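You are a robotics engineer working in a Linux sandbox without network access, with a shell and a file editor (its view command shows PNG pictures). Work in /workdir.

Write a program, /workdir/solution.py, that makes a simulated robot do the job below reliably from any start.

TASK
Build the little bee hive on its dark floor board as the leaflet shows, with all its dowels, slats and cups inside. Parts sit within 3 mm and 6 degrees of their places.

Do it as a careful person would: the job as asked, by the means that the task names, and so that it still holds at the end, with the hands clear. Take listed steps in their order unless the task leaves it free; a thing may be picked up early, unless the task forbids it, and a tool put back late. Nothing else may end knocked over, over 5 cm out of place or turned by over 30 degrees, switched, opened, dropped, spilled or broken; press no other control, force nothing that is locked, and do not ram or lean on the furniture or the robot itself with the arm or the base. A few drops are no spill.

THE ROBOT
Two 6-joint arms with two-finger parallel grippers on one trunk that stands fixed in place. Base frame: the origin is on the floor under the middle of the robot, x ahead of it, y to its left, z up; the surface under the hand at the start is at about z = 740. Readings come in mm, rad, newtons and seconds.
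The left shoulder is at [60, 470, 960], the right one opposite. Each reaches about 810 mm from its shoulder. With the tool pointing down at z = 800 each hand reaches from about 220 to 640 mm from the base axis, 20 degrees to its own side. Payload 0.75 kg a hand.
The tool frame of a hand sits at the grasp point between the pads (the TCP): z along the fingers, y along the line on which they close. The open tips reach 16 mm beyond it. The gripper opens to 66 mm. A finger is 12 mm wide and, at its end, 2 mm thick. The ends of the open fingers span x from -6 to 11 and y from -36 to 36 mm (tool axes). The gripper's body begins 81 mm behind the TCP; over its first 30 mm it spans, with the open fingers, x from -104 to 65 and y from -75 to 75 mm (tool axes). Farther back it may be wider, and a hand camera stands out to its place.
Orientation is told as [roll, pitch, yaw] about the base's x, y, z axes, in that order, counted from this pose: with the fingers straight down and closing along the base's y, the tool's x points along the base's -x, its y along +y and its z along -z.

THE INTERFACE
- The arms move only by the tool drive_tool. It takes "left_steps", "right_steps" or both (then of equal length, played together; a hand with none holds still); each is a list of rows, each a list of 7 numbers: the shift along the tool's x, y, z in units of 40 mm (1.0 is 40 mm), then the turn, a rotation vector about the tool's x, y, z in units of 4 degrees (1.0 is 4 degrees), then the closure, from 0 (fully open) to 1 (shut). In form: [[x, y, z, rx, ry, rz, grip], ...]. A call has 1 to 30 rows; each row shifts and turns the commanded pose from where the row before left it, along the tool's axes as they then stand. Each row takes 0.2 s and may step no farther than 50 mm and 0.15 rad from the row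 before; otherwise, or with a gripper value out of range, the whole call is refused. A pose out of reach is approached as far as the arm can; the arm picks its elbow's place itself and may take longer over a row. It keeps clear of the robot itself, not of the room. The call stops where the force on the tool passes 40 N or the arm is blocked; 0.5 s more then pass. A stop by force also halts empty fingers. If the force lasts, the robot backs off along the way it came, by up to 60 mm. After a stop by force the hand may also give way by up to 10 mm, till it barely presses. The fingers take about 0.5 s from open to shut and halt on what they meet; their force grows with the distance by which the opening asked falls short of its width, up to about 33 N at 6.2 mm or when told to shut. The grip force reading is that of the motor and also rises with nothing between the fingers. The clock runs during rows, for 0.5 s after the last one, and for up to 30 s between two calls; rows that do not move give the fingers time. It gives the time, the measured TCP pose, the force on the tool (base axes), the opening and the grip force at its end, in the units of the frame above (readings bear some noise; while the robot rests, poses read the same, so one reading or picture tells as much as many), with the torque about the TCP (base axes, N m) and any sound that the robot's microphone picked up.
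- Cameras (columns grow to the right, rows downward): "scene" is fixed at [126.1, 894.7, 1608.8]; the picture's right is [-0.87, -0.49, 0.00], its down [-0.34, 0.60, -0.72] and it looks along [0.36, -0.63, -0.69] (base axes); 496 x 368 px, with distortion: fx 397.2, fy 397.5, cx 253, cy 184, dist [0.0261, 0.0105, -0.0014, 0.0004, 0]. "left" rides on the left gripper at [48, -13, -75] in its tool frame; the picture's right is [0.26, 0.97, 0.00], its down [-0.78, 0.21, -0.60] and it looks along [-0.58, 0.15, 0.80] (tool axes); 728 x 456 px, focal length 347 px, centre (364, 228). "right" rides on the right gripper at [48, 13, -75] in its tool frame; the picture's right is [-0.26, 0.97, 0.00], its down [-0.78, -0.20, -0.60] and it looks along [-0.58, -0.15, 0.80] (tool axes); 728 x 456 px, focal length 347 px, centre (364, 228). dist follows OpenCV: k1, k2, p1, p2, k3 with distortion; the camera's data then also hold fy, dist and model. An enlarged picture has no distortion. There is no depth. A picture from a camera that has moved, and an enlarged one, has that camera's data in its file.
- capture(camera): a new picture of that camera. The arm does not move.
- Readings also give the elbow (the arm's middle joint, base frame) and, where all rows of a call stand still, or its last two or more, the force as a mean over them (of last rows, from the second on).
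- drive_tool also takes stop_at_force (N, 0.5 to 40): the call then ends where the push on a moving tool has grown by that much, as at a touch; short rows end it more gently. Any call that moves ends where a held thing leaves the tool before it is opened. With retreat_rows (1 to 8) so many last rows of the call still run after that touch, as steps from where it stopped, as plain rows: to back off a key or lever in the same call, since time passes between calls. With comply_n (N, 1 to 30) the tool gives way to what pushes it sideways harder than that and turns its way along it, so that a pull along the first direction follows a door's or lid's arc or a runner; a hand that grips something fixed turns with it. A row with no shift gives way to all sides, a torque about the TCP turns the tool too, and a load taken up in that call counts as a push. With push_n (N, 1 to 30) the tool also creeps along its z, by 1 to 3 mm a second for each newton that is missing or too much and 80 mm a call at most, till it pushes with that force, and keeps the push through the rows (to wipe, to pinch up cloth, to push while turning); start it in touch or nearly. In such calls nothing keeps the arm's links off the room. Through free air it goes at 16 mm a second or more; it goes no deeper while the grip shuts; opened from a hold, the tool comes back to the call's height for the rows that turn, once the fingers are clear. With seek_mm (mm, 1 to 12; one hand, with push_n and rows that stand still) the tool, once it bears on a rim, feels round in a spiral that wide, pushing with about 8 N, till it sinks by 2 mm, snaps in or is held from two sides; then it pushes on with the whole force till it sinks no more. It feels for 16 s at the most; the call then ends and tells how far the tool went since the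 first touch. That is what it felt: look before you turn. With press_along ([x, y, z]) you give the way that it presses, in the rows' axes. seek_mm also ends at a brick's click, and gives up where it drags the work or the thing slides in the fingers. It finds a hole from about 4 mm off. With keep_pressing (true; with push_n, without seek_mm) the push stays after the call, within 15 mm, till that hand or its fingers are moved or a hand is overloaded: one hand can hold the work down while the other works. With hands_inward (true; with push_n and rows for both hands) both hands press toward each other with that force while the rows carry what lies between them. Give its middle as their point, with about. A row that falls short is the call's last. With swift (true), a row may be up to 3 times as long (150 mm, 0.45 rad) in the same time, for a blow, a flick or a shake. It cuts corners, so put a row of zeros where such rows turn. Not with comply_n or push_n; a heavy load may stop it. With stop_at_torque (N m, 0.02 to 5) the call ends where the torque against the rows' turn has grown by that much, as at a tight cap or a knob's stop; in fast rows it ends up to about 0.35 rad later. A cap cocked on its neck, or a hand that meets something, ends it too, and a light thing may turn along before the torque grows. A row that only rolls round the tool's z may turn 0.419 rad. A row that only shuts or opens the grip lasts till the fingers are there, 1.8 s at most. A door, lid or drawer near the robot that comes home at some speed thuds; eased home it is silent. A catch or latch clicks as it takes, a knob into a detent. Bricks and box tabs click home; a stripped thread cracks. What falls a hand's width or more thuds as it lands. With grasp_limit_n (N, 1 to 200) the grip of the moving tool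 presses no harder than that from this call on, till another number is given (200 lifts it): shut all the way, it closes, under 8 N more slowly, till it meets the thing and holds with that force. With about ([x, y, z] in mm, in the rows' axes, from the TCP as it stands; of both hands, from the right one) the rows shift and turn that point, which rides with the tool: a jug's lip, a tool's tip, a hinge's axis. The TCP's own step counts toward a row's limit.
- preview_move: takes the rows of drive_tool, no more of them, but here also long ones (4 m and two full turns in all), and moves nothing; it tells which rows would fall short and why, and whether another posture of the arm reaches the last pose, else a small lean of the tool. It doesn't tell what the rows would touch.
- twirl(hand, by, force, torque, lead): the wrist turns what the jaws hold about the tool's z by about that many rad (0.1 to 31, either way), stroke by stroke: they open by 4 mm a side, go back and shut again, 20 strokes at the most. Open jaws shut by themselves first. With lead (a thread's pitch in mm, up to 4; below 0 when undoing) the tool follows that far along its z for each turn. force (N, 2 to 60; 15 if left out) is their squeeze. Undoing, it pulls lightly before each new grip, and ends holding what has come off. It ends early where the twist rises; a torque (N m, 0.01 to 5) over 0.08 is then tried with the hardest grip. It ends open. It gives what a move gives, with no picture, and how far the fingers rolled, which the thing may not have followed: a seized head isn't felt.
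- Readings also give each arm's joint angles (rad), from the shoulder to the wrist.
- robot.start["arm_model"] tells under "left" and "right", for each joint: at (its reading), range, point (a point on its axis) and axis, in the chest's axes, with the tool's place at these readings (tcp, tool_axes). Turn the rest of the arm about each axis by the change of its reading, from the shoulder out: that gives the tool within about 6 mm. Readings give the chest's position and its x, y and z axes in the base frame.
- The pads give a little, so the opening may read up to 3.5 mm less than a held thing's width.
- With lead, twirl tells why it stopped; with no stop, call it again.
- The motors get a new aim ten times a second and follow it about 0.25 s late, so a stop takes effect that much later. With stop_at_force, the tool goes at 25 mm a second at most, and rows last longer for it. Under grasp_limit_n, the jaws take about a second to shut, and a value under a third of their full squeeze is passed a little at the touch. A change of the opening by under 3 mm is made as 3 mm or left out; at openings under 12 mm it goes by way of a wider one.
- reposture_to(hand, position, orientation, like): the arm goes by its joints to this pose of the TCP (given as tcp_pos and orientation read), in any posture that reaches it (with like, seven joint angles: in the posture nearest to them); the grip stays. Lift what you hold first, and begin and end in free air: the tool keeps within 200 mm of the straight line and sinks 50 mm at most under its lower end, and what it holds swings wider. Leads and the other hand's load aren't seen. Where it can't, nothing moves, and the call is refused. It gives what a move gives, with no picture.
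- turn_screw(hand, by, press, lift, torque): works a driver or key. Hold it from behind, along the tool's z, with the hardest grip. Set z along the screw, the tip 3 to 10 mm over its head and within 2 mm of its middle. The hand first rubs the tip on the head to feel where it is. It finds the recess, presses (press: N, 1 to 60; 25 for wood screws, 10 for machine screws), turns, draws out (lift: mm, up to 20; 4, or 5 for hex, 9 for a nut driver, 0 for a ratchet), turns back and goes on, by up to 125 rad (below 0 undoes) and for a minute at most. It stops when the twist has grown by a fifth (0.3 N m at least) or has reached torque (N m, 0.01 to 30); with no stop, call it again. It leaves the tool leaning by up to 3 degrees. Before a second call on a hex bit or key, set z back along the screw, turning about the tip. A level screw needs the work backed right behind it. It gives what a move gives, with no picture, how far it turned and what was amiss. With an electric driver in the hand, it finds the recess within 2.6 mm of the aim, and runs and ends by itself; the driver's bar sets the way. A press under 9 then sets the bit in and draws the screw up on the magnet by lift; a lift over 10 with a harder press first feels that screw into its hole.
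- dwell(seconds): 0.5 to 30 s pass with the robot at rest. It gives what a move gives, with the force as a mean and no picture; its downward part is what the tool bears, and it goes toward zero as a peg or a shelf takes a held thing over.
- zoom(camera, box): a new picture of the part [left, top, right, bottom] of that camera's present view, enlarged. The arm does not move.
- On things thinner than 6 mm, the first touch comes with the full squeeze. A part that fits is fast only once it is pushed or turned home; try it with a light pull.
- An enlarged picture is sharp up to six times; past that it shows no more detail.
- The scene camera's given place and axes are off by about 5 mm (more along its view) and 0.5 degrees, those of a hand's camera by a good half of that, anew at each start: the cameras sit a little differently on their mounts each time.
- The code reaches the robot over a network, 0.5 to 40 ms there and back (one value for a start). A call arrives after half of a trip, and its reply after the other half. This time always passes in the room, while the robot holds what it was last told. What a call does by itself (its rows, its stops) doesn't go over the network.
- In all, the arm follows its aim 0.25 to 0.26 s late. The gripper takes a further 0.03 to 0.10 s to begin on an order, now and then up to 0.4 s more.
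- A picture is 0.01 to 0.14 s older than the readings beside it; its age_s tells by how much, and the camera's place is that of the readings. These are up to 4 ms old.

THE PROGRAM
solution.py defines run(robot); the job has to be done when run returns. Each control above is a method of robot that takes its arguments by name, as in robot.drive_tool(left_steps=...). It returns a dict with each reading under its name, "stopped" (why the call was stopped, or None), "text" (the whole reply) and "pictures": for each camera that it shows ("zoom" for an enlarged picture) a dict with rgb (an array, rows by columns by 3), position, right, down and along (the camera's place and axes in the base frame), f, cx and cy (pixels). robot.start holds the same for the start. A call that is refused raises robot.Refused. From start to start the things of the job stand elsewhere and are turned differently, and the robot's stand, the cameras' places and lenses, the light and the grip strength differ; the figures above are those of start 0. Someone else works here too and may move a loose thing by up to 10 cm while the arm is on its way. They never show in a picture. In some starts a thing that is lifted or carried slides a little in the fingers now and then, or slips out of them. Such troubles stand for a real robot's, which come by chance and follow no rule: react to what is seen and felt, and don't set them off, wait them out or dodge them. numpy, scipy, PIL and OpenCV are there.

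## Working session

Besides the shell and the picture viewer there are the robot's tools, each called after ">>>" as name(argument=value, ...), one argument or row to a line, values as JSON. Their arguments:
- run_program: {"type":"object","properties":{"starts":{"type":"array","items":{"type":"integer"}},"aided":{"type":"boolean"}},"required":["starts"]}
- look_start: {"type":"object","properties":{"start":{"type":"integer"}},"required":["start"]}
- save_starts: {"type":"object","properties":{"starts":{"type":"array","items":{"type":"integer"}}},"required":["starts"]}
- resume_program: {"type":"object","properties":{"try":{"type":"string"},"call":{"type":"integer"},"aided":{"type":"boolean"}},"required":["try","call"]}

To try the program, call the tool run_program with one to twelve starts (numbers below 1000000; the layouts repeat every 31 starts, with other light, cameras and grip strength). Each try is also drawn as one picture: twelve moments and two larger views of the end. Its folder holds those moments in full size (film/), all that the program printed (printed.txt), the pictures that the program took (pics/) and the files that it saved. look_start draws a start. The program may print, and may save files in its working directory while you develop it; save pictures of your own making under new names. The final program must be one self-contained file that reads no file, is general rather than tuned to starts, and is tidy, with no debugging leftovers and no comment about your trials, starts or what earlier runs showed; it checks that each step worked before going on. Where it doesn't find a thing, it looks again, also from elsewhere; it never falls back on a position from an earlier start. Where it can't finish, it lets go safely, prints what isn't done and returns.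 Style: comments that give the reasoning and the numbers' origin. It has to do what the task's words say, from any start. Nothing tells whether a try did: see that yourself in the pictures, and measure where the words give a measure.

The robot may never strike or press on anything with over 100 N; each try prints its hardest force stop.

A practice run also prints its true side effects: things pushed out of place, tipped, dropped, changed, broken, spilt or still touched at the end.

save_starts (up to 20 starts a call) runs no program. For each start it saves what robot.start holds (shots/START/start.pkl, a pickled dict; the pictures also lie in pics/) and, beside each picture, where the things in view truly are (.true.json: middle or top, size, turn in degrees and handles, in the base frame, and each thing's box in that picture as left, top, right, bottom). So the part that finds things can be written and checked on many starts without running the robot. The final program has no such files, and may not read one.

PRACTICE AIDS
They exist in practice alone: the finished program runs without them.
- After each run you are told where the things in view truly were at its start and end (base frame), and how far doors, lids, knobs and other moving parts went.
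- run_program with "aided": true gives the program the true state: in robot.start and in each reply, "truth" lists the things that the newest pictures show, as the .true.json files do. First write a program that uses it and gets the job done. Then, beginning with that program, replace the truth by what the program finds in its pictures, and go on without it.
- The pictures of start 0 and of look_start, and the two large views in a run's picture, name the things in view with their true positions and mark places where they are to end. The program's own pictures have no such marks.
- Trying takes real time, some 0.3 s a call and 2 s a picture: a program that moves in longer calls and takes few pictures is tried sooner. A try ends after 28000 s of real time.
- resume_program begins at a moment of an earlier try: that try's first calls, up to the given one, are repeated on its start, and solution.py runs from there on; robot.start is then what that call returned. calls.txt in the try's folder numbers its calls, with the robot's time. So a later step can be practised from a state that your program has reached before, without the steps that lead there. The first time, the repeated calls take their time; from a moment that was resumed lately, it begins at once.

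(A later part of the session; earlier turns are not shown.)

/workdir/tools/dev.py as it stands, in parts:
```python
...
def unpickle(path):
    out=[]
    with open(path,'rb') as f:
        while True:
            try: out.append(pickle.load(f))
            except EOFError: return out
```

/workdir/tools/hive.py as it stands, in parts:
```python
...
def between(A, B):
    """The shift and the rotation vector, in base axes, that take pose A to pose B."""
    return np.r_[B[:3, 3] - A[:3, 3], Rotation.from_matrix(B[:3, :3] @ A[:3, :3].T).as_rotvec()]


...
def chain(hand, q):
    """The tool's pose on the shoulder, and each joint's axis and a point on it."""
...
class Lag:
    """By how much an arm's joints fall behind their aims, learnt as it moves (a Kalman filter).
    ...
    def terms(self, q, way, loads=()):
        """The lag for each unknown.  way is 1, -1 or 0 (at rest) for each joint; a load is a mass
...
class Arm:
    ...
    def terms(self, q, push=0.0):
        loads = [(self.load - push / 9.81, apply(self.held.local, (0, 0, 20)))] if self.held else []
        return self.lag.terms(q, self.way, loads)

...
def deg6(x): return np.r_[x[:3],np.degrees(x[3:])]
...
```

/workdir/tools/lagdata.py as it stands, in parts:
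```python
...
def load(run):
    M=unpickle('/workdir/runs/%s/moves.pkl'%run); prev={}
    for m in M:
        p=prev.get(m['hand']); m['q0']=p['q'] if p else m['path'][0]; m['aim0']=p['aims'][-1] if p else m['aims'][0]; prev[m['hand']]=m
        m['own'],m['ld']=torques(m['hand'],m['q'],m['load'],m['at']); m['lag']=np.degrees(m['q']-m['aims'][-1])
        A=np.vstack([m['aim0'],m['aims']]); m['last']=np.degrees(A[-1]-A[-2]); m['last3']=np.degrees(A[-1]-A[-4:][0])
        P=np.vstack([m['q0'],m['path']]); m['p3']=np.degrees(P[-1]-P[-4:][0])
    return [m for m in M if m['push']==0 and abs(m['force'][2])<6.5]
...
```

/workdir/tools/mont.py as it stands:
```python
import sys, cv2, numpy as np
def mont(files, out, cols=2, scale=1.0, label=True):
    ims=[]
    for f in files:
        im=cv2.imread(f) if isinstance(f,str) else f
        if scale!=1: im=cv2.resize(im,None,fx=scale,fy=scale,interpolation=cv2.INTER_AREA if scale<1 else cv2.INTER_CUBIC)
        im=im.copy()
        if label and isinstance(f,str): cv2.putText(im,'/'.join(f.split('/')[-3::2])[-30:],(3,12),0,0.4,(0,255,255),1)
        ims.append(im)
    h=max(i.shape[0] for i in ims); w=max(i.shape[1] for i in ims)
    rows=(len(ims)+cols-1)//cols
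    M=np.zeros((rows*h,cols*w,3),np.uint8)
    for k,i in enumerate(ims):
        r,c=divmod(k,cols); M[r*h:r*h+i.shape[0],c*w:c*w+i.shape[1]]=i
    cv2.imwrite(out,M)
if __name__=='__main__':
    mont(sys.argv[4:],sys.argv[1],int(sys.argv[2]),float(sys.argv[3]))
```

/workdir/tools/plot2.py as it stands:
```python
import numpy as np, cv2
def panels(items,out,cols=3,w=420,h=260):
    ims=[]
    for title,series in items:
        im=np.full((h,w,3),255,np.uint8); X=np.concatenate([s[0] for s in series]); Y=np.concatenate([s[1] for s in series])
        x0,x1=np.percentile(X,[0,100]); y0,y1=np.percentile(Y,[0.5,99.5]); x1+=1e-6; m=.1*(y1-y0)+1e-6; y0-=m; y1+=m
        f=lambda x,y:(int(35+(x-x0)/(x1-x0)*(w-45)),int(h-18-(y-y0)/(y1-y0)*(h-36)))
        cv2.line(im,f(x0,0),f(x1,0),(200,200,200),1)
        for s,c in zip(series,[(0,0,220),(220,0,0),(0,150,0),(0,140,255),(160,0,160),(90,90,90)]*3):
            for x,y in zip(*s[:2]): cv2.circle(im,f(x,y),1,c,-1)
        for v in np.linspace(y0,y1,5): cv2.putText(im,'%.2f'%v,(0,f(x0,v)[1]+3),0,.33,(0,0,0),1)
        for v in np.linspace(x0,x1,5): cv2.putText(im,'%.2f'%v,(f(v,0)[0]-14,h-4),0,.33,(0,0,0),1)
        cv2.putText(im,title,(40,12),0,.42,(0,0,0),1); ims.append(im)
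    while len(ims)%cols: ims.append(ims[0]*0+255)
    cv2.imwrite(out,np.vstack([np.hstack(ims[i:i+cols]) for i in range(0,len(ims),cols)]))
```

```bash
cd /workdir; cat src/j_job.py solution.py tools/dev.py tools/notes.py tools/sum.sh tools/lg.sh /tmp/h.py
```

```text
# ---------------------------------------------------------------------------------------------
# The job
# ---------------------------------------------------------------------------------------------

class Seat:
    """How a kind of part goes into its place, which is depth mm below the rim.

    The hand can't be aimed as finely as most parts fit.  So the part comes down off centre and
    leaning (degrees: its +x and its +y side are lower), with its low edge surely inside, and is
    swept across till that edge catches.  A move is x, y, the lowest corner's height over the rim
    and a turn in degrees.  Each way can be mirrored in x and y.
    """

    def __init__(self, depth, lean=(0, 0), moves=((0, 0, 0, 0),), mirrors=(), over=None, let_go=0, within=2.2, stir=False):
        self.depth, self.over, self.let_go, self.within, self.stir = depth, over or (0, 0, depth + 20), let_go, within, stir
        self.ways = [(turn(1, rad(lean[0] * x)) @ turn(0, rad(-lean[1] * y)), np.multiply(moves, (x, y, 1, rad(x * y))))
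                     for x, y in mirrors or [(1, 1)]]


CORNERS = list(itertools.product((1, -1), repeat=2))
DOWEL_DEPTH, PUSH = 13.3, 5.0
BOX = Seat(30 - DOWEL_DEPTH, within=1.4, stir=True)
SEATS = dict(
    nest=BOX, brood=BOX, honey=BOX, dowel=Seat(DOWEL_DEPTH, within=1.4, stir=True),
    # The plate is laid against the wall first.  It drops the last 17 mm: no finger fits behind it.
    plate=Seat(26, (-3, 4), [(-4, -4, 3, 0), (3.5, -4, 3, 0), (3.5, -4, 0, 0), (3, 4, -1, 0), (2, 1, -2, 0)],
               CORNERS[:2], over=(-12, 0, 46), let_go=17),
    # A slat's low end finds its notch, then the notch's end; then the high end is swung into its own.
    slat=Seat(9, (2, 10), [(-4.5, -4.5, 0, 0), (-4.5, 2, -2, 1.2), (3.5, 0, -4, 1.4), (2, 2.5, -5, -1.4), (1, 1, -5, -0.3)],
              CORNERS),
    cup=Seat(5, (5, 5), [(-2.2, -2.2, 0, 0), (2.5, 2.5, -1, 0), (1, 1, -2, 0)], CORNERS, over=(0, 0, 52), stir=True),
    lid=Seat(LID_PLUG, (1.4, 1.4), [(-4, -4, 0, 0), (3.5, -3, -2, 0), (2, 4, -3, 0), (1, 1, -3, 0)], CORNERS),
    bung=Seat(14, (5, 5), [(-2, -2, 0, 0), (2.5, 2.5, -1, 0), (1, 1, -2, 0)], CORNERS, within=1.8, stir=True))


def dowels(box, height):
    return [("dowel", box, (x, y, height - DOWEL_DEPTH)) for x, y in HOLES[::-1]]


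STEPS = [*dowels("floor", FLOOR_H), ("nest", "floor", (0, 0, FLOOR_H)), ("plate", "nest", (-83, 0, 4)),
         *[("slat", "nest", (0, y, NEST_H - 9)) for y in NOTCHES], *dowels("nest", NEST_H),
         ("brood", "nest", (0, 0, NEST_H)), *dowels("brood", BROOD_H), ("honey", "brood", (0, 0, BROOD_H)),
         *[("cup", "honey", (x, y, HONEY_FLOOR - 5)) for x, y in CUP_SEATS],
         ("lid", "honey", (0, 0, HONEY_H - LID_PLUG)), ("bung", "lid", (0, 0, LID_TOP - 14.5))]


class Fitting:
    """Puts the part that an arm holds into its place, which is local on the parent."""

    def __init__(self, worker, arm, parent, local):
        self.worker, self.arm, self.part, self.parent, self.local = worker, arm, arm.held, parent, local
        self.seat, self.floor, self.belief = SEATS[self.part.kind], worker.all("floor")[0], worker.belief
        cloud = self.part.shape.cloud
        self.foot = cloud[cloud[:, 2] < 4] * [1, 1, 0] @ local[:3, :3].T       # in the parent's axes
        self.spin = pose(local[:3, :3])

    def place(self):
        return self.parent.T @ pose(p=self.local[:3, 3])

    def tool(self, x=0, y=0, z=0, yaw=0, lean=np.eye(4)):
        return self.place() @ upright(x, y, z, yaw) @ lean @ self.spin @ inv(self.part.local)

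    def now(self):
        """The part's pose against its place."""
        return inv(self.place()) @ self.part.T @ inv(self.spin)

    def height(self):
        return apply(self.now(), self.foot)[:, 2].max()

    def report(self, tag, T=None):
        off = untwist(self.now() if T is None else self.now() @ inv(inv(self.place()) @ T @ self.part.local @ inv(self.spin)))
        note(" " + tag, deg6(off), "F", self.arm.force, "h %.1f" % self.height())

    def press(self, poses, push=PUSH):
        self.arm.follow(np.vstack([self.arm.line(a, b, 2) for a, b in zip(poses, poses[1:])]), push, onward=True)

    def poses(self, way, above=0):
        lean, moves = way
        rim = self.seat.depth - apply(lean, self.foot)[:, 2].min()
        return [self.tool(x, y, rim + z + above, yaw, lean) for x, y, z, yaw in moves]

    def ways(self):
        """The ways that the arm can take, those with the most room first."""
        arm, relief, rated = self.arm, self.worker.relief([self.part]), []
        for way in self.seat.ways:
            T = np.array(self.poses(way) + self.poses(way, 15)[:1])
            room = min(relief.headroom(T, finger_cloud(arm.gap), 2).min(), relief.headroom(T, BODY_CLOUD, 6).min())
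            rated.append((min(slack(arm.joints_for(T)).min(), 0.2) + min(room, 5) / 50, way))
        rated.sort(key=lambda entry: -entry[0])
        note(" ways", np.array([r for r, _ in rated]) * 100)
        return [way for rating, way in rated if rating > min(0.1, rated[0][0] - 0.05)]

    def shake(self):
        """Pushing may have moved the hive on the table, and each box on its dowels."""
        for part in self.worker.parts:
            if part.built and len(part.shape.points) > 800:
                self.belief.loosen(part, spread([1, 1, 0], [0, 0, 0.4]) * (1 if part is self.floor else 0.6))

    def attempt(self, way):
        arm, seat = self.arm, self.seat
        arm.go(self.poses(way, 15)[0])
        for k in range(5):
            arm.approach(self.poses(way, 3)[0])
            if k == 0:
                self.worker.look_in_hand(arm, "rim", 0.2)
            start, corners = self.poses(way, 3)[0], self.foot @ self.spin[:3, :3]
            self.report("rim", start)
            if norm((apply(self.part.T, corners) - apply(start @ self.part.local, corners))[:, :2], axis=1).max() < seat.within:
                break
        poses, free = [start, *self.poses(way)], np.count_nonzero(way[1][:, 2] > 0)
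        if free:
            self.press(poses[:free + 1], 0)
        self.press(poses[free:])
        self.report("swept")
        inside = self.tool(z=max(seat.depth - 3, seat.let_go))
        self.press([poses[-1], inside])
        self.report("in")
        for r in (2.5, 4, 5.5) if seat.stir else ():
            if self.now()[2, 3] > seat.depth - 2.5:
                self.press([inside, *(self.tool(*p) for p in ring(r, seat.depth - 1, 8)[[*range(8), 0]]), inside])
                self.report("stirred")
        if self.now()[2, 3] < seat.depth - 1.5:
            self.press([inside, self.tool(z=seat.let_go)])
        self.shake()
        self.worker.look_in_hand(arm, "home", 1.0)
        self.report("home")
        return self.height() < seat.let_go + min((seat.depth - seat.let_go) / 2, 5) and norm(self.now()[:2, 3]) < 3.5

    def centre(self):
        """A box has some play on its dowels, which mustn't add up from level to level: it is nudged
        till it stands square over the floor board."""
        aim, last = np.zeros(3), self.tool()
        for _ in range(8):
            T = inv(self.floor.T) @ self.part.T @ inv(self.spin)
            off = np.r_[T[:2, 3], yaw_of(T)]
            note(" centre", off * [1, 1, 57.3], "aim", aim * [1, 1, 57.3])
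            if norm(off * [1, 1, 70]) < 1:
                break
            aim = np.clip(aim - 0.7 * off, [-3, -3, -0.03], [3, 3, 0.03])
            self.press([last, last := self.tool(*aim[:2], 0, aim[2])], 0)

    def check(self):
        """Looks at the part from the side after letting go; tells whether it sits."""
        part, worker = self.part, self.worker
        size = np.ptp(part.shape.points, axis=0)
        self.belief.put(part, self.parent, self.local, spread(0, 0))
        arm = worker.go_to_see(part, apply(part.T, (0, 0, size[2] / 2)), max(150, 1.5 * size.max()))
        view, _ = worker.look(arm, "check", [part])
        before = self.belief.save()
        free = worker.refit(view, part, spread([1.5, 1.5, 3 + self.seat.let_go / 2], 3))
        self.report("as left %.2f" % free)
        astray, left = self.height() > 2.5 or norm(self.now()[:2, 3]) > 2.5, self.belief.save()
        self.belief.restore(before)
        seated = worker.refit(view, part, spread([0.8, 0.8, 0.3], [0.15, 0.15, 0.5] if size.max() > 100 else 1.5))
        self.report("as seated %.2f" % seated)
        if seated and (not astray or seated > free - 0.03):
            return True
        self.belief.restore(left)
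        part.lost = not free
        return bool(free) and not astray

    def run(self):
        arm, seat = self.arm, self.seat
        self.worker.travel(arm, self.tool(*seat.over))
        self.worker.look_in_hand(arm, "over", 0.4)
        if self.floor.lost:
            raise Trouble("the hive isn't where it was")
        ways = self.ways()
        for k in range(5):
            if self.attempt(ways[k % len(ways)]):
                if arm.load:
                    self.centre()
                self.worker.let_go(arm, self.parent)
                return self.check()
            arm.go(shift(z=seat.depth + 12 - self.now()[2, 3]) @ arm.tool.T, 8)
        raise Trouble("the %s doesn't go in" % self.part.kind)


class Builder(Worker):
    def choose(self, kind, goal, lift):
        """Of like parts, the one that is easy to take now and would be hard to get at later."""
        loose = [part for part in self.all(kind) if not part.built]
        hive = apply(self.all("floor")[0].T, grid(-80, 80, -80, 80, 0, 140, 1000))

        def cost(part):
            leg = plan_leg(self, part, goal, lift, 1)
            later = Relief([hive, *pieces_of(other for other in self.parts if other is not part)])
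            later = Stances(list(self.arms.values()), HANDLING[kind], part.T[None], later).cost.min()
            return (leg.cost if leg else 100) - min(later, 25) * (kind == "dowel")

        return min(loose, key=cost) if len(loose) > 1 else loose[0]

    def put_aside(self, arm):
        """Stands the held part on the nearest free spot that suits the grasp as it now is."""
        part, how, relief = arm.held, HANDLING[arm.held.kind], self.relief([arm.held])
        spots, tight = (x[:100000 // len(how.turns)] for x in free_spots(self, part, relief))
        spots, tight = (spots[:, None] @ how.turns).reshape(-1, 4, 4), np.repeat(tight, len(how.turns))
        cost = awkwardness(arm, how, spots @ inv(part.local), relief, 30) + tight
        cost += norm(spots[:, :3, 3] - part.T[:3, 3], axis=1) / 200
        if not np.isfinite(cost).any():
            raise Trouble("there is no room to set the %s down" % part.kind)
        self.set_down(arm, spots[np.argmin(cost)])

    def recover(self):
        """After trouble: gets the hand empty and clear."""
        arm = self.working
        if arm.held and arm.gap < HANDLING[arm.held.kind].width - 4:        # it has slipped out
            self.belief.put(arm.held, None, upright(*arm.held.T[:2, 3], TABLE, yaw_of(arm.held.T)), spread(0, 0))
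            arm.held.lost, arm.held = True, None
        if not arm.held and arm.grip == 1:
            arm.set_grip(arm.gap + 14)
        self.rise(arm)
        if arm.held:
            self.put_aside(arm)

    def put_in(self, kind, base, at):
        parent, seat, part, troubled = self.all(base)[0], SEATS[kind], None, False
        for _ in range(12):
            try:
                if troubled:
                    self.recover()
                    troubled = False
                for lost in [p for p in self.parts if p.lost]:
                    self.search(lost)
                goal, lift = parent.T @ shift(*at) @ shift(z=seat.let_go), seat.over[2] - seat.let_go
                part = part or self.choose(kind, goal, lift)
                leg = plan_leg(self, part, goal, lift)
                if not leg:
                    raise Trouble("no hand can bring the %s to its place" % kind)
                note("LEG", kind, leg.arm.hand, leg.final, "tilt %.0f" % np.degrees(np.arcsin(-leg.grasp[2, 0])), part.T[:3, 3], leg.end[:3, 3])
                local = shift(z=-seat.let_go) @ inv(parent.T) @ leg.end
                self.pick(part, leg)
                save_note(self, "picked", (part, leg, parent, local))
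                if not leg.final:
                    self.set_down(leg.arm, leg.end)
                elif Fitting(self, leg.arm, parent, local).run():
                    part.built = True
                    return
            except Trouble as trouble:
                note("TROUBLE", trouble)
                troubled, last = True, trouble
        raise Trouble("the %s isn't in its place" % kind)
import sys; sys.path.insert(0,'/workdir/tools')
from dev import *
import traceback
def run(robot):
    R=setup(robot); w=Builder(R)
    try:
        w.survey(); checkpoint(w,'survey')
        for k,step in enumerate(STEPS):
            try: w.put_in(*step)
            except Trouble:
                note(traceback.format_exc()); checkpoint(w,'failed')
                if step[0] in ('nest','brood','honey','lid'): raise
                w.recover()
                for p in w.parts: p.lost=False
            checkpoint(w,'step %d'%k)
        w.travel(w.working,w.working.polar(*PARKED))
    except Exception:
        note(traceback.format_exc()); checkpoint(w,'failed')
import sys,os,time,json,pickle
os.environ.setdefault('OMP_NUM_THREADS','1'); sys.path.insert(0,'/workdir/tools')
import numpy as np, cv2
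from hive import *
import hive as hv
from mont import mont
np.set_printoptions(precision=2,suppress=True,linewidth=190)
KIND={'nest box':'nest','brood box':'brood','honey box':'honey','hive lid':'lid','hive dowel':'dowel','entrance plate':'plate','bamboo slat':'slat','feeder cup':'cup','vent bung':'bung','hive floor':'floor','slat rest':'rest','dowel block':'tray'}
def tpose(t):
    k=KIND.get(t['name']); c=t['centre']
    P=upright(c[0],c[1],t['foot_top_z'][0],rad(t['yaw']+90))
    return k,P@shift({'nest':5,'plate':7.5,'floor':7.5}.get(k,0))
def truth(s):
    T={}
    for c in ['scene','left','right']:
        for t in json.load(open(f'/workdir/shots/{s%31}/pics/000_{c}.true.json'))['things']: T[(t['name'],tuple(t['centre']))]=t
    return [x for x in map(tpose,T.values()) if x[0]]
def deg6(x): return np.r_[x[:3],np.degrees(x[3:])]
def draw(fit,scale=1,im=None):
    view=fit.view
    if im is None:
        im=view.rgb[:,:,::-1].copy(); im[view.robot>0]=im[view.robot>0]*.7+np.array([50,0,0])
        if scale!=1: im=cv2.resize(im,None,fx=scale,fy=scale,interpolation=cv2.INTER_CUBIC)
    for e in fit.edges:
        for (u,v),h in zip(e.uv,e.hits()):
            cv2.circle(im,(int(((u+.5)*scale-.5)*16),int(((v+.5)*scale-.5)*16)),14,(0,255,0) if h>.4 else (255,0,255),-1,cv2.LINE_AA,4)
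    return im
class Rec:
    """records all replies"""
    def __init__(s,robot): s.r=robot; s.start=robot.start; s.Refused=robot.Refused; s.log=[]
    def __getattr__(s,n):
        def f(**k):
            r=getattr(s.r,n)(**k); s.log.append((n,k,r)); return r
        return f
class Play:
    def __init__(s,start,log): s.start=start; s.log=list(log); s.Refused=RuntimeError
    def __getattr__(s,n):
        def f(**k):
            m,_,r=s.log.pop(0); assert m==n,(m,n); return r
        return f
def startno(): return int(os.getcwd().split('start')[-1].split('_')[0])
np.set_printoptions(precision=1,suppress=True,linewidth=190,floatmode='fixed')
class Count:
    """counts calls; logs stops, sounds and the truth"""
    def __init__(s,robot): s.r=robot; s.start=robot.start; s.Refused=robot.Refused; s.known={}
    def __getattr__(s,n):
        if n.startswith('__'): raise AttributeError(n)
        def f(**k):
            r=getattr(s.r,n)(**k); hv.CALLS[0]+=1; hv.CALLS[1]=r.get('clock',hv.CALLS[1])
            extra=[l for l in r['text'].split('\n') if l.strip() and l.split(':')[0] not in s.start and not l.startswith(('left_','right_','chest','clock'))]
            if n not in('capture','zoom') and (r['stopped'] or any('sound' in l or 'hear' in l or 'thud' in l or 'click' in l for l in extra) or n!='drive_tool' or 'push_n' in k): note('   REPLY',r['stopped'],' | '.join(extra)[:400])
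            pickle.dump((hv.CALLS[0],n,k,{a:({c:{x:y for x,y in p.items() if x!='rgb'} for c,p in b.items()} if a=='pictures' else b) for a,b in r.items() if a not in('text','truth')}),open('replies.pkl','ab'))
            if n=='capture' and r.get('truth'): pickle.dump((hv.CALLS[0],r['truth']),open('truth.pkl','ab'))
            return r
        return f
def setup(robot):
    hv.LOG=open('log.txt','w'); os.makedirs('see',exist_ok=True); os.makedirs('ck',exist_ok=True); hv.PICS='see'; hv.SAVE[0]=checkpoint; return Count(robot)
def bind(w,R):
    w.robot=R
    for a in w.arms.values(): a.robot=R
class Slim(pickle.Pickler):
    def persistent_id(s,o):
        if isinstance(o,Shape):
            for k,v in SHAPES.items():
                if v is o: return k
class Fat(pickle.Unpickler):
    def persistent_load(s,k): return SHAPES[k]
def checkpoint(w,tag='',extra=None):
    R=w.robot; bind(w,None)
    if tag is None: smooth=extra.smooth; extra.smooth=None
    with open('ck/%s%04d.pkl'%('v' if tag is None else '',hv.CALLS[0]),'wb') as f: Slim(f).dump((w,hv.CALLS,extra))
    bind(w,R)
    if tag is None: extra.smooth=smooth
    else: note('CHECKPOINT',tag,'t=%.0f cpu=%.0f'%(hv.CALLS[1],time.process_time()))
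def resume(R,path):
    w,c,extra=Fat(open(path,'rb')).load(); hv.CALLS[:]=c; bind(w,R)
    if isinstance(extra,View): extra.smooth=cv2.GaussianBlur(extra.rgb.astype(np.float32),(0,0),0.8)
    return w,extra
def unpickle(path):
    out=[]
    with open(path,'rb') as f:
        while True:
            try: out.append(pickle.load(f))
            except EOFError: return out

import pickle
LOG=None; PICS=None; CALLS=[0,0.]; TAG=['']; MOVES=[]; SAVE=[None]
np.set_printoptions(precision=1,suppress=True,linewidth=190,floatmode='fixed')
def deg6(x): return np.r_[x[:3],np.degrees(x[3:])]
def note(*a):
    if LOG: print('%d'%CALLS[0],*a,file=LOG,flush=True)
def move_note(arm,path,aims,pushes,onward):
    if LOG: pickle.dump(dict(call=CALLS[0],hand=arm.hand,path=np.array(path),aims=np.array(aims),push=np.max(pushes),onward=onward,q=arm.q,way=arm.way,learnt=arm.lag.x.copy(),load=arm.load if arm.held else 0,at=apply(arm.held.local,(0,0,20)) if arm.held else None,force=arm.force),open('moves.pkl','ab'))
def save_note(w,tag,extra=None):
    if SAVE[0]: SAVE[0](w,tag,extra)
def state_note(w,view,tag):
    TAG[0]=tag
    if SAVE[0]: SAVE[0](w,None,view)
def picture_note(view,fit,seen):
    note('  see',TAG[0],' '.join('%s%.0f/%d'%(p.kind[:2],100*q,n) for p,(q,n) in seen.items() if n>5))
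    if PICS:
        im=view.rgb[:,:,::-1].copy()
        for e in fit.edges if fit else ():
            for (u,v),h in zip(e.uv,e.hits()): cv2.circle(im,(int(u*16),int(v*16)),14,(0,255,0) if h>.4 else (255,0,255),-1,cv2.LINE_AA,4)
        cv2.putText(im,'%d %s'%(CALLS[0],TAG[0]),(4,450),0,.6,(0,255,255),2); cv2.imwrite('%s/%04d.jpg'%(PICS,CALLS[0]),im,[cv2.IMWRITE_JPEG_QUALITY,88])
#!/bin/bash
# sum.sh run : steps, troubles
grep -E "TROUBLE|FOUND|CHECKPOINT (step|failed)|Error|REPLY" runs/$1/log.txt | sed -E 's/CHECKPOINT //; s/ +/ /g; s/ cpu=[0-9]+//' | cut -c1-${2:-110} | awk '{k=$0; sub(/^[0-9]+ /,"",k); if(k==p){n++}else{if(n)printf " (x%d)",n+1; printf "%s%s",(k~/^step/?" | ":"\n"),$0; n=0}; p=k} END{print ""}' | sed -E 's/ t=[0-9]+//g'
#!/bin/bash
# lg.sh run from to
awk -v a=$2 -v b=$3 '$1+0>=a && $1+0<=b' runs/$1/log.txt | grep -v -E 'slid|stir\?|CHECKPOINT picked|  see |travel' | sed -E 's/ gap [0-9.]+$//; s/ +/ /g; s/\[ /[/g; s/-0\.0/0/g; s/ 0\.0/ 0/g' | cut -c1-150
import sys; sys.path.insert(0,'/workdir/tools')
from lagdata import *
items=[]
for run,h in (('018_start1','left'),('018_start15','right'),('018_start6','left'),('018_start11','left')):
    M=[m for m in load(run) if m['hand']==h and (m['p3']*m['way']>.5).sum()>=5]
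    L=Lag(h); E=[]
    for m in M:
        pred=m['aims'][-1]+L.terms(m['q'],m['way'],[(m['load'],m['at'])] if m['load'] else [])@L.x
        E.append(deg6(between(chain(h,pred)[0],chain(h,m['q'])[0])))
    E=np.array(E); c=np.array([m['call'] for m in M])
    items+=[(run+' '+h+' xyz',[(c,E[:,k]) for k in range(3)]),(run+' rot',[(c,E[:,k]) for k in range(3,6)])]
panels(items,'/workdir/view/a.png',2,640,260)
```

```bash
cd /workdir; cat tools/lagdata.py; cat > /tmp/a.py <<'E'
import sys; sys.path.insert(0,'/workdir/tools')
from lagdata import *
run,h='018_start1','left'
M=[m for m in load(run) if m['hand']==h]
L=Lag(h)
for m in M:
    if 535<=m['call']<=600:
        pred=m['aims'][-1]+L.terms(m['q'],m['way'],[(m['load'],m['at'])] if m['load'] else [])@L.x
        print(m['call'],len(m['aims']),'push %.0f'%m['push'],deg6(between(chain(h,pred)[0],chain(h,m['q'])[0])),np.degrees(m['q']),m['force'])
E
python3 /tmp/a.py; tools/lg.sh 018_start1 535 600 | head -70
```

```text
import sys; sys.path.insert(0,'/workdir/tools')
from dev import *
from plot2 import panels
def torques(hand,q,load,at):
    T,axes,points=chain(hand,q)
    ms=[(1,1,points[2]),(2,1,points[3]),(2,1,points[2]),(5,1,points[3]),(5,1,points[3]+100*T[:3,2]),(5,1,points[3]+100*T[:3,0])]
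    tq=lambda last,kg,p:(np.cross(p-points,-9.81e-3*kg*UP)*axes).sum(1)*(np.arange(6)<=last)
    own=tq(1,.8,.68*points[2])+tq(2,.73,.38*points[2]+.62*points[3])+tq(5,.77,apply(T,(-8,0,-135)))
    return own,(tq(5,load,apply(T,at)) if load else np.zeros(6))
def load(run):
    M=unpickle('/workdir/runs/%s/moves.pkl'%run); prev={}
    for m in M:
        p=prev.get(m['hand']); m['q0']=p['q'] if p else m['path'][0]; m['aim0']=p['aims'][-1] if p else m['aims'][0]; prev[m['hand']]=m
        m['own'],m['ld']=torques(m['hand'],m['q'],m['load'],m['at']); m['lag']=np.degrees(m['q']-m['aims'][-1])
        A=np.vstack([m['aim0'],m['aims']]); m['last']=np.degrees(A[-1]-A[-2]); m['last3']=np.degrees(A[-1]-A[-4:][0])
        P=np.vstack([m['q0'],m['path']]); m['p3']=np.degrees(P[-1]-P[-4:][0])
    return [m for m in M if m['push']==0 and abs(m['force'][2])<6.5]
if __name__=='__main__':
    M=load(sys.argv[1]); items=[]
    for h in SIDE:
        for j in range(6):
            S=[]
            for w in (1,-1):
                for ld in (0,1):
                    K=[m for m in M if m['hand']==h and m['way'][j]==w and m['p3'][j]*w>.7 and (m['load']>0)==ld]
                    S.append((np.array([(m['own']+m['ld'])[j] if j else m['q'][0] for m in K]),np.array([m['lag'][j] for m in K])))
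            items.append(('%s joint %d: lag vs torque'%(h,j),S))
    panels(items,'/workdir/view/a.png')
536 1 push 0 [ 1.3 -1.7 -3.1 -0.0  0.2 -0.1] [ 40.0  22.4  85.7 -11.4  61.9  37.9] [-0.5  0.0  0.7]
537 5 push 0 [ 3.2 -1.5 -3.7 -0.0  0.3 -0.0] [ 39.9  23.5  86.4 -11.3  60.2  38.0] [0.0 0.8 1.7]
539 5 push 0 [ 1.7 -1.2 -3.7  0.1  0.3 -0.0] [ 40.0  23.2  86.8 -11.4  60.2  38.1] [0.0 0.3 0.6]
540 5 push 0 [ 2.2 -1.1 -3.7  0.2  0.5 -0.1] [ 39.9  23.3  86.5 -11.3  60.6  37.9] [ 0.1 -1.0  1.0]
545 1 push 0 [ 1.0 -0.5 -3.0  0.0  0.2  0.0] [ 39.7  24.2  88.2 -11.2  58.0  38.2] [-2.4  1.2  3.3]
547 1 push 0 [ 3.1 -2.0 -5.1  0.0  0.3  0.2] [ 39.7  24.2  86.7 -11.0  59.6  38.2] [-0.2  0.3 -2.3]
548 1 push 0 [ 2.6 -1.6 -4.7 -0.0  0.2 -0.1] [ 39.7  24.0  85.4 -10.9  61.1  37.7] [ 1.3 -1.0 -2.4]
550 11 push 0 [ 1.7 -0.3 -0.9  0.1  0.3  0.3] [ 62.2  14.3 124.6 -87.5  46.9 100.6] [ 0.6 -0.8  2.0]
552 19 push 0 [ 2.8 -0.9 -3.1  0.2  0.4  0.1] [-49.8 -23.9 109.9  -3.8  92.7  -5.1] [ 0.1 -0.1 -1.6]
588 31 push 0 [ 4.2 -0.2 -2.2 -0.1  0.1  0.2] [74.1 52.3 55.8 -9.1 43.3  6.4] [-1.4  6.0 -0.1]
590 2 push 0 [ 3.1 -1.2 -2.8 -0.1  0.1  0.1] [ 74.1  58.7  49.2 -10.2  43.8   8.5] [-2.1  6.5  1.9]
591 5 push 0 [ 1.2 -2.3 -1.4 -0.3  0.1 -0.3] [ 74.2  59.7  49.3 -10.0  42.3   8.3] [ 0.5 -0.9  1.0]
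592 3 push 0 [ 0.9 -1.0  7.8 -0.0  0.2 -0.2] [ 74.2  60.6  49.7 -10.1  41.5   8.5] [-0.1  1.6  1.9]
594 2 push 0 [ 1.5 -2.5  9.7 -0.3  0.2 -0.2] [ 75.0  59.3  48.0 -13.7  45.0  16.5] [ 0.1 -0.5 -2.4]
595 5 push 0 [ 2.1 -1.3 10.6 -0.3  0.2  0.1] [ 75.2  59.1  48.3 -14.0  44.9  17.0] [-0.7  0.4  2.2]
596 3 push 0 [ 2.5 -0.8 10.3 -0.1  0.1  0.2] [ 75.1  61.1  48.3 -14.5  43.2  17.6] [-0.3 -0.2  1.7]
597 1 push 0 [3.2 1.0 4.3 0.7 0.1 0.3] [ 75.1  59.8  47.8 -14.3  45.7  16.9] [ 0.3 -1.6 -2.4]
598 5 push 0 [2.7 0.1 7.7 0.2 0.2 0.1] [ 75.1  59.5  48.0 -13.9  45.3  16.8] [-0.7  1.4  1.0]
599 3 push 0 [ 3.7 -0.8 10.3 -0.2  0.1  0.3] [ 75.1  61.2  48.2 -14.5  43.1  17.7] [0.1 0.4 0.8]
600 1 push 0 [1.4 0.2 3.2 0.5 0.6 0.3] [ 75.1  60.1  47.5 -13.7  45.7  16.8] [ 0.5 -1.2 -1.6]
535 ways [30.0]
538 rim [1.8 -2.0 -1.8 0 0.1 0] F [0.0 0.8 1.7] h 14.5
539 rim [0.3 -1.4 -1.1 0.1 0.1 0] F [0.0 0.3 0.6] h 15.2
540 rim [0.6 -1.0 -0.7 0.2 0.3 -0.1] F [0.1 -1.0 1.0] h 15.6
541 swept [0.0 -1.0 12.6 0 0.3 0.1] F [-2.2 1.1 4.6] h 12.7
542 in [0.1 0.7 6.6 0.1 0.6 0.2] F [0.2 -0.4 1.9] h 6.7
544 home [0.1 -0.2 0.9 -0.1 0.8 0] F [-2.6 1.2 8.5] h 1.0
551 refit dowel 91/55
551 as left 0.91 [-0.3 0 -0.2 0.2 0.1 0] F [0.6 -0.8 2.0] h -0.2
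551 refit dowel 91/54
551 as seated 0.91 [-0.1 0 -0.1 0.2 0.1 0] F [0.6 -0.8 2.0] h -0.1
551 CHECKPOINT step 11 t=783 cpu=63
551 LEG honey right True tilt 50 [600.4 -104.8 740.1] [502.6 115.1 880.6]
556 near [0.0 0.1 0.5 0 0 -0.3]
558 down [-0.2 0.5 -1.6 -0.2 0.2 0.4] [-4.9 -2.4 2.3]
559 gap 19.8 [0.4 0.5 -1.5 -0.2 -0.1 0.4]
563 ways [30.0]
566 rim [-3.2 0.7 -3.1 -0.1 0.3 0] F [-3.4 -3.1 -1.0] h 17.1
567 rim [1.1 -0.1 0.2 -0.1 -0.2 -0.3] F [0.9 1.5 -1.8] h 20.3
568 rim [1.0 -1.8 -0.8 0.1 0.1 -0.3] F [-0.1 0.9 -0.6] h 19.2
569 rim [1.8 -1.4 0.8 0 -0.2 0] F [1.1 2.4 -0.8] h 20.7
570 rim [1.5 1.2 -1.4 0.2 0.1 -0.1] F [0.3 2.1 -1.5] h 18.7
571 swept [-0.5 -2.4 6.3 -0.9 0.6 -0.1] F [1.8 2.6 -1.4] h 8.4
572 in [-0.3 -2.4 3.6 -0.8 0.6 -0.1] F [3.7 3.1 0] h 5.5
574 home [0.8 -1.4 1.7 -0.8 0 0.6] F [1.6 0.3 4.0] h 2.9
574 centre [1.7 -1.9 1.2] aim [0.0 0 0]
575 centre [2.7 -0.1 -0.2] aim [-1.2 1.4 -0.8]
576 centre [2.2 -0.3 -0.5] aim [-3.0 1.4 -0.7]
577 centre [0.4 1.4 0] aim [-3.0 1.6 -0.3]
578 centre [-0.4 -0.7 -0.2] aim [-3.0 0.6 -0.4]
584 refit honey 84/261
584 as left 0.84 [-1.1 0.2 0 0 -0.1 -0.5] F [0.0 1.1 1.4] h 0.3
584 refit honey 84/263
584 as seated 0.84 [-1.1 0.2 0 0 -0.1 -0.4] F [0.0 1.1 1.4] h 0.1
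584 CHECKPOINT step 12 t=830 cpu=65
584 LEG cup left True tilt 28 [270.7 -162.9 740.0] [489.5 142.7 887.4]
591 near [0.9 -2.3 0.3 -0.3 0 -0.2]
593 down [0 -0.2 8.9 0.1 0.1 -5.8] [-0.1 1.6 1.9]
595 near [0.5 -1.5 11.6 -0.3 0.1 0]
596 down [1.0 -0.9 10.9 -0.1 0 0.1] [-0.3 -0.2 1.7]
598 near [0.9 0 7.7 0.3 0.2 0]
599 down [2.1 -0.7 10.2 -0.1 0 0.2] [0.1 0.4 0.8]
```

```bash
cd /workdir; cat > /tmp/a.py <<'E'
import sys; sys.path.insert(0,'/workdir/tools')
from lagdata import *
run,h,a,b=sys.argv[1],sys.argv[2],int(sys.argv[3]),int(sys.argv[4])
M=[m for m in unpickle('/workdir/runs/%s/moves.pkl'%run) if m['hand']==h]
Rp={r[0]:r for r in unpickle('/workdir/runs/%s/replies.pkl'%run)}
L=Lag(h)
for m in M:
    if a<=m['call']<=b:
        pred=m['aims'][-1]+L.terms(m['q'],m['way'],[(m['load'],m['at'])] if m['load'] else [])@L.x
        r=Rp[m['call']][3]
        print(m['call'],len(m['aims']),deg6(between(chain(h,pred)[0],chain(h,m['q'])[0])),np.degrees(m['q'])[:3],np.degrees(m['q']-m['aims'][-1]),m['force'],m['way'][:3],'%.1f'%r['clock'])
E
python3 /tmp/a.py 018_start1 left 588 660; python3 - <<'E'
import sys; sys.path.insert(0,'/workdir/tools')
from dev import *
Rp={r[0]:r for r in unpickle('/workdir/runs/018_start1/replies.pkl')}
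print(Rp[592])
E
```

```text
588 31 [ 4.2 -0.2 -2.2 -0.1  0.1  0.2] [74.1 52.3 55.8] [-0.1  1.1  0.5  0.4  0.2 -0.5] [-1.4  6.0 -0.1] [-1  1 -1] 851.0
590 2 [ 3.1 -1.2 -2.8 -0.1  0.1  0.1] [74.1 58.7 49.2] [-0.5  1.5 -0.0  0.4  0.3 -0.5] [-2.1  6.5  1.9] [ 1  1 -1] 852.3
591 5 [ 1.2 -2.3 -1.4 -0.3  0.1 -0.3] [74.2 59.7 49.3] [-0.4  1.3 -0.9  0.7  0.3 -0.9] [ 0.5 -0.9  1.0] [1 1 1] 853.8
592 3 [ 0.9 -1.0  7.8 -0.0  0.2 -0.2] [74.2 60.6 49.7] [-0.4  0.2 -0.5  0.9  1.4 -1.1] [-0.1  1.6  1.9] [1 1 1] 854.7
594 2 [ 1.5 -2.5  9.7 -0.3  0.2 -0.2] [75.0 59.3 48.0] [-0.5  2.0 -0.2  1.1  1.3 -1.3] [ 0.1 -0.5 -2.4] [ 1 -1 -1] 856.0
595 5 [ 2.1 -1.3 10.6 -0.3  0.2  0.1] [75.2 59.1 48.3] [ 0.0 -0.0 -0.6  0.6  1.4 -0.9] [-0.7  0.4  2.2] [-1  1  1] 857.5
596 3 [ 2.5 -0.8 10.3 -0.1  0.1  0.2] [75.1 61.1 48.3] [ 0.0 -0.0 -0.6  0.8  1.6 -0.8] [-0.3 -0.2  1.7] [-1  1  1] 858.6
597 1 [3.2 1.0 4.3 0.7 0.1 0.3] [75.1 59.8 47.8] [-0.0  2.5 -1.1  0.6  1.9 -0.4] [ 0.3 -1.6 -2.4] [-1 -1  1] 859.4
598 5 [2.7 0.1 7.7 0.2 0.2 0.1] [75.1 59.5 48.0] [-0.0  0.3 -0.9  0.7  1.8 -1.1] [-0.7  1.4  1.0] [-1  1  1] 860.9
599 3 [ 3.7 -0.8 10.3 -0.2  0.1  0.3] [75.1 61.2 48.2] [-0.1 -0.0 -0.6  0.8  1.5 -0.8] [0.1 0.4 0.8] [-1  1  1] 862.0
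600 1 [1.4 0.2 3.2 0.5 0.6 0.3] [75.1 60.1 47.5] [-0.5  2.7 -1.3  0.9  1.9 -0.5] [ 0.5 -1.2 -1.6] [ 1 -1  1] 862.7
601 5 [ 2.1 -0.2 11.3  0.1  0.2  0.3] [75.2 59.2 48.1] [ 0.1 -0.1 -0.7  0.5  2.0 -0.8] [ 0.7 -0.5  0.7] [-1  1  1] 864.2
602 3 [ 1.9 -0.7 11.2 -0.2  0.2 -0.0] [75.2 61.0 48.6] [ 0.0 -0.3 -0.2  1.0  1.3 -1.1] [-0.6  0.2  1.0] [-1  1  1] 865.4
603 1 [ 3.4  0.1  8.6 -0.2  0.3  0.3] [75.0 59.2 48.6] [-0.1  1.7 -0.2  0.9  0.9 -0.8] [ 0.9 -5.9 -1.1] [-1 -1  1] 866.1
604 3 [ 5.2 -0.6 10.2 -0.2  0.0  0.7] [72.5 51.2 55.6] [-0.1  2.0 -1.2 -0.2  1.8  0.5] [ 1.2 -8.0 -1.0] [-1 -1  1] 867.3
606 3 [ 3.4 -1.6 11.1 -0.2  0.1  0.3] [72.5 57.3 49.4] [-0.6  0.3 -0.4  0.2  1.9  0.1] [-1.0  6.0  0.9] [ 1  1 -1] 868.8
607 5 [ 2.3 -1.2 10.7 -0.4  0.1  0.3] [72.7 58.1 50.4] [ 0.1 -0.1 -0.4  0.2  1.2  0.1] [ 0.3 -1.2  1.0] [-1  1  1] 870.3
608 3 [1.6 1.7 5.5 0.8 0.6 0.4] [72.7 60.7 49.9] [ 0.0  0.4 -0.8  0.3  2.4  0.1] [-2.2  6.0  0.7] [-1  1  1] 871.4
610 2 [ 1.7 -0.6  5.9  0.3  0.4  0.4] [72.7 58.8 49.8] [ 0.1  2.4 -1.2  0.2  2.1  0.3] [ 1.1 -3.6 -2.6] [-1 -1  1] 872.6
611 5 [ 3.4 -2.0 10.7  0.1 -0.0  0.3] [72.7 58.7 49.3] [ 0.1  0.5 -1.7 -0.1  2.4  0.2] [-0.2 -0.1  1.9] [-1  1  1] 874.2
612 3 [ 2.8 -0.7  9.8  0.2  0.1  0.3] [72.7 60.4 50.0] [ 0.1  0.2 -1.0 -0.1  2.1  0.3] [-0.5  1.1  0.6] [-1  1  1] 875.3
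613 1 [1.7 0.1 7.4 0.1 0.4 0.3] [72.7 58.5 50.4] [ 0.1  2.0 -0.6  0.3  1.6  0.2] [ 1.8 -4.6 -2.4] [-1 -1  1] 876.0
614 5 [ 2.2 -0.6 11.7 -0.3  0.1  0.3] [72.7 58.0 50.8] [ 0.1 -0.3 -0.2  0.1  1.3  0.2] [ 0.2 -1.0  1.4] [-1  1  1] 877.5
615 3 [1.8 0.6 9.9 0.1 0.3 0.4] [72.7 60.1 50.8] [ 0.1 -0.3 -0.1  0.2  1.7  0.3] [-0.9  1.2  1.7] [-1  1  1] 878.6
616 1 [1.7 1.3 5.7 0.4 0.3 0.2] [72.7 58.6 50.6] [ 0.0  2.0 -0.4  0.2  1.5 -0.0] [ 0.8 -3.4 -1.8] [-1 -1  1] 879.4
617 5 [ 3.3 -1.4 11.4 -0.2  0.2  0.1] [72.6 58.5 49.9] [-0.1  0.1 -1.0  0.5  1.9 -0.3] [ 0.0 -0.1  1.1] [-1  1  1] 880.9
618 3 [ 3.0 -0.6 12.0 -0.2  0.2  0.1] [72.6 60.1 50.6] [-0.0 -0.3 -0.3  0.4  1.6 -0.2] [-0.9 -0.5  0.6] [-1  1  1] 882.0
619 1 [1.5 1.1 5.7 0.6 0.5 0.3] [72.6 58.9 50.0] [-0.5  2.2 -0.9  0.5  2.1 -0.4] [ 0.0 -0.1 -1.1] [ 1 -1  1] 882.7
620 2 [ 2.5 -2.0 10.2 -0.1  0.3  0.4] [72.6 51.5 55.4] [-0.5  2.2 -1.7  0.4  2.3  0.3] [ 2.3 -8.4 -1.4] [ 1 -1  1] 883.7
622 2 [ 2.1 -0.6 11.1  0.1  0.0  0.3] [72.7 57.2 49.8] [-0.4  0.1 -0.1  0.2  2.1  0.3] [-2.8  7.0  0.3] [ 1  1 -1] 885.0
623 5 [ 2.5 -1.3 11.2 -0.2  0.1  0.4] [72.6 58.3 50.0] [-0.5  0.0 -0.8  0.3  1.7  0.4] [ 0.3 -0.7  2.0] [1 1 1] 886.5
624 3 [2.0 1.6 6.7 0.4 0.2 0.4] [72.6 60.3 50.8] [-0.5 -0.0 -0.0  0.2  1.5  0.4] [-0.3  4.2  2.0] [1 1 1] 887.6
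626 2 [0.4 1.9 4.6 0.9 0.5 0.2] [72.6 58.7 50.4] [-0.4  2.1 -0.7  0.2  2.2  0.1] [ 0.7 -3.2 -1.8] [ 1 -1  1] 888.9
627 5 [ 4.1 -1.3 10.6 -0.4  0.2  0.2] [72.4 58.4 50.2] [-0.2  0.1 -0.9  0.6  1.5 -0.4] [-0.5 -0.3  1.6] [-1  1  1] 890.4
628 5 [3.4 1.8 4.8 0.6 0.6 0.2] [72.4 58.9 50.3] [-0.2  0.5 -0.8  0.6  2.1 -0.4] [-2.6  8.3  1.0] [-1  1  1] 892.0
629 3 [3.8 0.9 8.6 0.4 0.5 0.3] [72.4 60.5 50.2] [-0.2  0.1 -0.8  0.6  2.2 -0.4] [-0.1  2.6  1.9] [-1  1  1] 893.1
630 1 [ 3.3  1.5  5.2  0.6  0.1 -0.2] [72.4 58.8 50.3] [-0.6  2.2 -0.7  0.5  1.8 -1.1] [ 1.2 -1.6 -1.3] [ 1 -1  1] 893.9
631 5 [ 3.5 -0.8 10.3 -0.3  0.1  0.3] [72.5 58.4 50.4] [-0.6  0.0 -0.6  0.5  1.5 -0.5] [ 0.3 -1.3  0.6] [1 1 1] 895.4
632 5 [3.1 1.2 6.3 0.4 0.5 0.3] [72.4 58.8 50.3] [-0.7  0.3 -0.7  0.8  1.9 -0.7] [-0.9  4.9  1.9] [1 1 1] 896.9
633 3 [3.3 0.2 9.7 0.2 0.5 0.5] [72.5 60.6 50.1] [-0.6  0.1 -0.8  0.7  2.1 -0.5] [-1.2  2.7  1.1] [1 1 1] 898.0
634 1 [3.5 1.2 9.3 0.5 0.2 0.3] [72.5 58.5 50.1] [-0.6  1.8 -0.8  0.3  2.2 -0.4] [ 1.0 -2.6 -1.0] [ 1 -1  1] 898.8
635 5 [2.2 1.9 7.8 0.4 0.4 0.3] [72.5 58.4 50.8] [-0.6 -0.1 -0.2  0.6  1.8 -0.5] [-2.9  5.8  1.3] [1 1 1] 900.3
636 3 [ 2.3  1.1 11.8  0.2  0.4  0.3] [72.5 60.0 50.8] [-0.6 -0.5 -0.1  0.6  2.0 -0.5] [-0.6  1.4  1.1] [1 1 1] 901.4
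637 1 [2.2 1.8 7.3 0.4 0.1 0.3] [72.6 58.4 50.8] [-0.5  1.7 -0.1  0.1  1.5 -0.3] [ 0.5 -2.0 -1.7] [ 1 -1  1] 902.1
638 2 [ 2.1 -1.6 11.0 -0.2  0.1  0.4] [72.7 51.2 55.9] [-0.4  1.9 -1.2  0.0  1.9  0.5] [ 1.8 -8.7 -1.2] [ 1 -1  1] 903.1
640 2 [ 1.4 -1.3 11.7 -0.2  0.3  0.3] [72.7 57.2 49.9] [-0.4 -0.0  0.0  0.4  1.9  0.1] [-1.6  6.0  1.2] [ 1  1 -1] 904.4
641 5 [ 3.1 -0.1 11.7  0.0  0.4  0.4] [72.6 58.3 50.1] [-0.1 -0.1 -0.8  0.3  2.1  0.1] [ 0.5 -1.4  1.4] [-1  1  1] 905.9
642 3 [ 3.1 -0.1 12.8 -0.1  0.3  0.4] [72.6 60.0 50.5] [-0.1 -0.4 -0.4  0.3  1.9  0.1] [-0.9  0.4  1.6] [-1  1  1] 907.1
644 1 [2.6 1.4 7.3 0.4 0.3 0.4] [72.6 58.3 50.5] [-0.0  1.8 -0.5  0.2  1.7  0.2] [ 0.7 -3.8 -2.3] [-1 -1  1] 908.2
645 5 [ 3.3 -0.2 13.7 -0.3  0.1  0.5] [72.6 57.8 50.7] [-0.0 -0.5 -0.2  0.1  1.5  0.3] [ 0.0 -0.8  0.7] [-1  1  1] 909.7
646 3 [ 2.9  0.8 11.3 -0.0  0.3  0.5] [72.6 59.9 51.0] [-0.0 -0.5  0.1  0.2  1.5  0.3] [-0.9  2.5  1.9] [-1  1  1] 910.9
647 1 [ 2.3 -2.2 11.7 -0.3  0.0 -0.1] [72.6 58.4 49.9] [-0.5  1.8 -0.2  0.3  1.6 -0.3] [ 0.1 -0.9 -1.6] [ 1 -1 -1] 911.7
648 5 [ 4.7 -1.2 12.9 -0.2  0.3  0.4] [72.4 58.4 49.7] [-0.2  0.0 -1.2  0.4  2.1 -0.0] [ 0.1 -0.9  1.7] [-1  1  1] 913.2
649 5 [ 4.0  1.5 10.9  0.2  0.4  0.2] [72.4 58.2 50.5] [-0.2 -0.2 -0.5  0.6  2.1 -0.4] [-1.6  3.0  1.3] [-1  1  1] 914.7
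650 3 [3.9 2.0 9.8 0.5 0.5 0.3] [72.4 60.3 50.4] [-0.2 -0.2 -0.4  0.5  2.3 -0.3] [-0.5  2.4  1.5] [-1  1  1] 915.8
651 1 [3.1 1.1 8.1 0.7 0.5 0.3] [72.4 58.8 49.6] [-0.6  2.1 -1.3  0.7  2.6 -0.7] [ 0.8 -0.7 -2.1] [ 1 -1  1] 916.5
652 5 [ 2.7 -0.7 13.1  0.0  0.1  0.4] [72.6 58.3 50.0] [-0.5 -0.2 -0.9  0.2  2.2 -0.2] [ 0.8 -0.4  1.6] [1 1 1] 918.1
653 3 [ 2.5 -0.5 12.4  0.2  0.2  0.5] [72.6 60.3 50.0] [-0.5 -0.2 -0.8  0.2  2.3 -0.0] [0.0 0.7 0.7] [1 1 1] 919.2
654 1 [1.2 0.2 7.8 0.3 0.4 0.3] [72.6 58.6 50.2] [-0.4  1.9 -0.7  0.3  1.8  0.2] [ 0.7 -5.6 -1.8] [ 1 -1  1] 919.9
655 2 [ 1.3 -1.3 11.4 -0.1  0.2  0.2] [72.7 51.1 55.9] [-0.4  1.8 -1.1  0.5  2.1  0.1] [ 2.3 -8.3 -1.5] [ 1 -1  1] 920.9
657 3 [ 1.7 -0.7 13.2 -0.0  0.0  0.0] [72.6 57.0 50.0] [-0.4 -0.2  0.1  0.3  2.1 -0.0] [-2.3  7.5  0.4] [ 1  1 -1] 922.4
658 5 [ 3.5 -0.5 12.3 -0.3  0.1  0.4] [72.5 58.1 50.4] [-0.6 -0.3 -0.5  0.4  1.6  0.1] [ 0.6 -0.2  1.5] [1 1 1] 923.9
659 5 [ 3.2  0.6 13.1 -0.3  0.1  0.5] [72.5 57.8 51.1] [-0.6 -0.7  0.2  0.3  1.4  0.3] [-0.5 -0.5  2.5] [1 1 1] 925.4
660 5 [ 3.1 -0.1 12.9 -0.0  0.1  0.5] [72.5 58.2 50.3] [-0.5 -0.3 -0.6  0.2  2.0  0.4] [ 0.6 -1.6  1.5] [1 1 1] 927.0
(592, 'drive_tool', {'left_steps': [[0.0985477716769779, -0.015113803777133228, 0.15084337112823648, 0.005260253815428903, 0.02587952711491737, 0.004119466077757318, 0.36363636363636365], [0.08232789270536216, -0.017954443005980814, 0.1443133134988784, 0.008603372467713378, 0.0001242738197582356, 0.006628554564070225, 0.36363636363636365], [0.08233402766818046, -0.017831688433953552, 0.1443168752398293, 0.008394135662557638, 0.0001456453321096174, 0.006313777181279966, 0.36363636363636365]]}, {'stopped': None, 'clock': 854.7, 'left_tcp_pos': [263.9, -165.7, 777.7], 'left_orientation': [0.108, -0.503, -1.278], 'left_wrist_force':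 [-0.1, 1.6, 1.9], 'left_torque': [0.04, 0.0, -0.02], 'left_finger_gap': 42.0, 'left_finger_force': 0.0, 'left_joint angles': [1.295, 1.056, 0.0, 0.867, -0.176, 0.724, 0.148], 'left_elbow': [139.1, 190.1, 1056.0], 'left hand out of reach, approached as far as the arm can': "row 2 (row 2: the arm would meet the robot's body; short by 6.0 mm and 0.0 rad)", 'right_tcp_pos': [221.3, -645.9, 1078.1], 'right_orientation': [0.009, 0.051, -0.866], 'right_wrist_force': [-0.1, -1.1, 0.5], 'right_torque': [-0.01, -0.03, 0.01], 'right_finger_gap': 65.7, 'right_finger_force': 0.0, 'right_joint angles': [-0.838, -0.363, 0.0, 1.881, 0.01, 1.676, 0.028], 'right_elbow': [25.9, -431.8, 1261.9], "left joints allow a turn about the tool's z of": [0.0, -2.094], 'chest position': [-0.0, 0.1, 959.9], 'chest axes': [[1.0, 0.0, 0.0], [0.0, 1.0, 0.0], [0.0, 0.0, 1.0]], 'pictures': {}})
```

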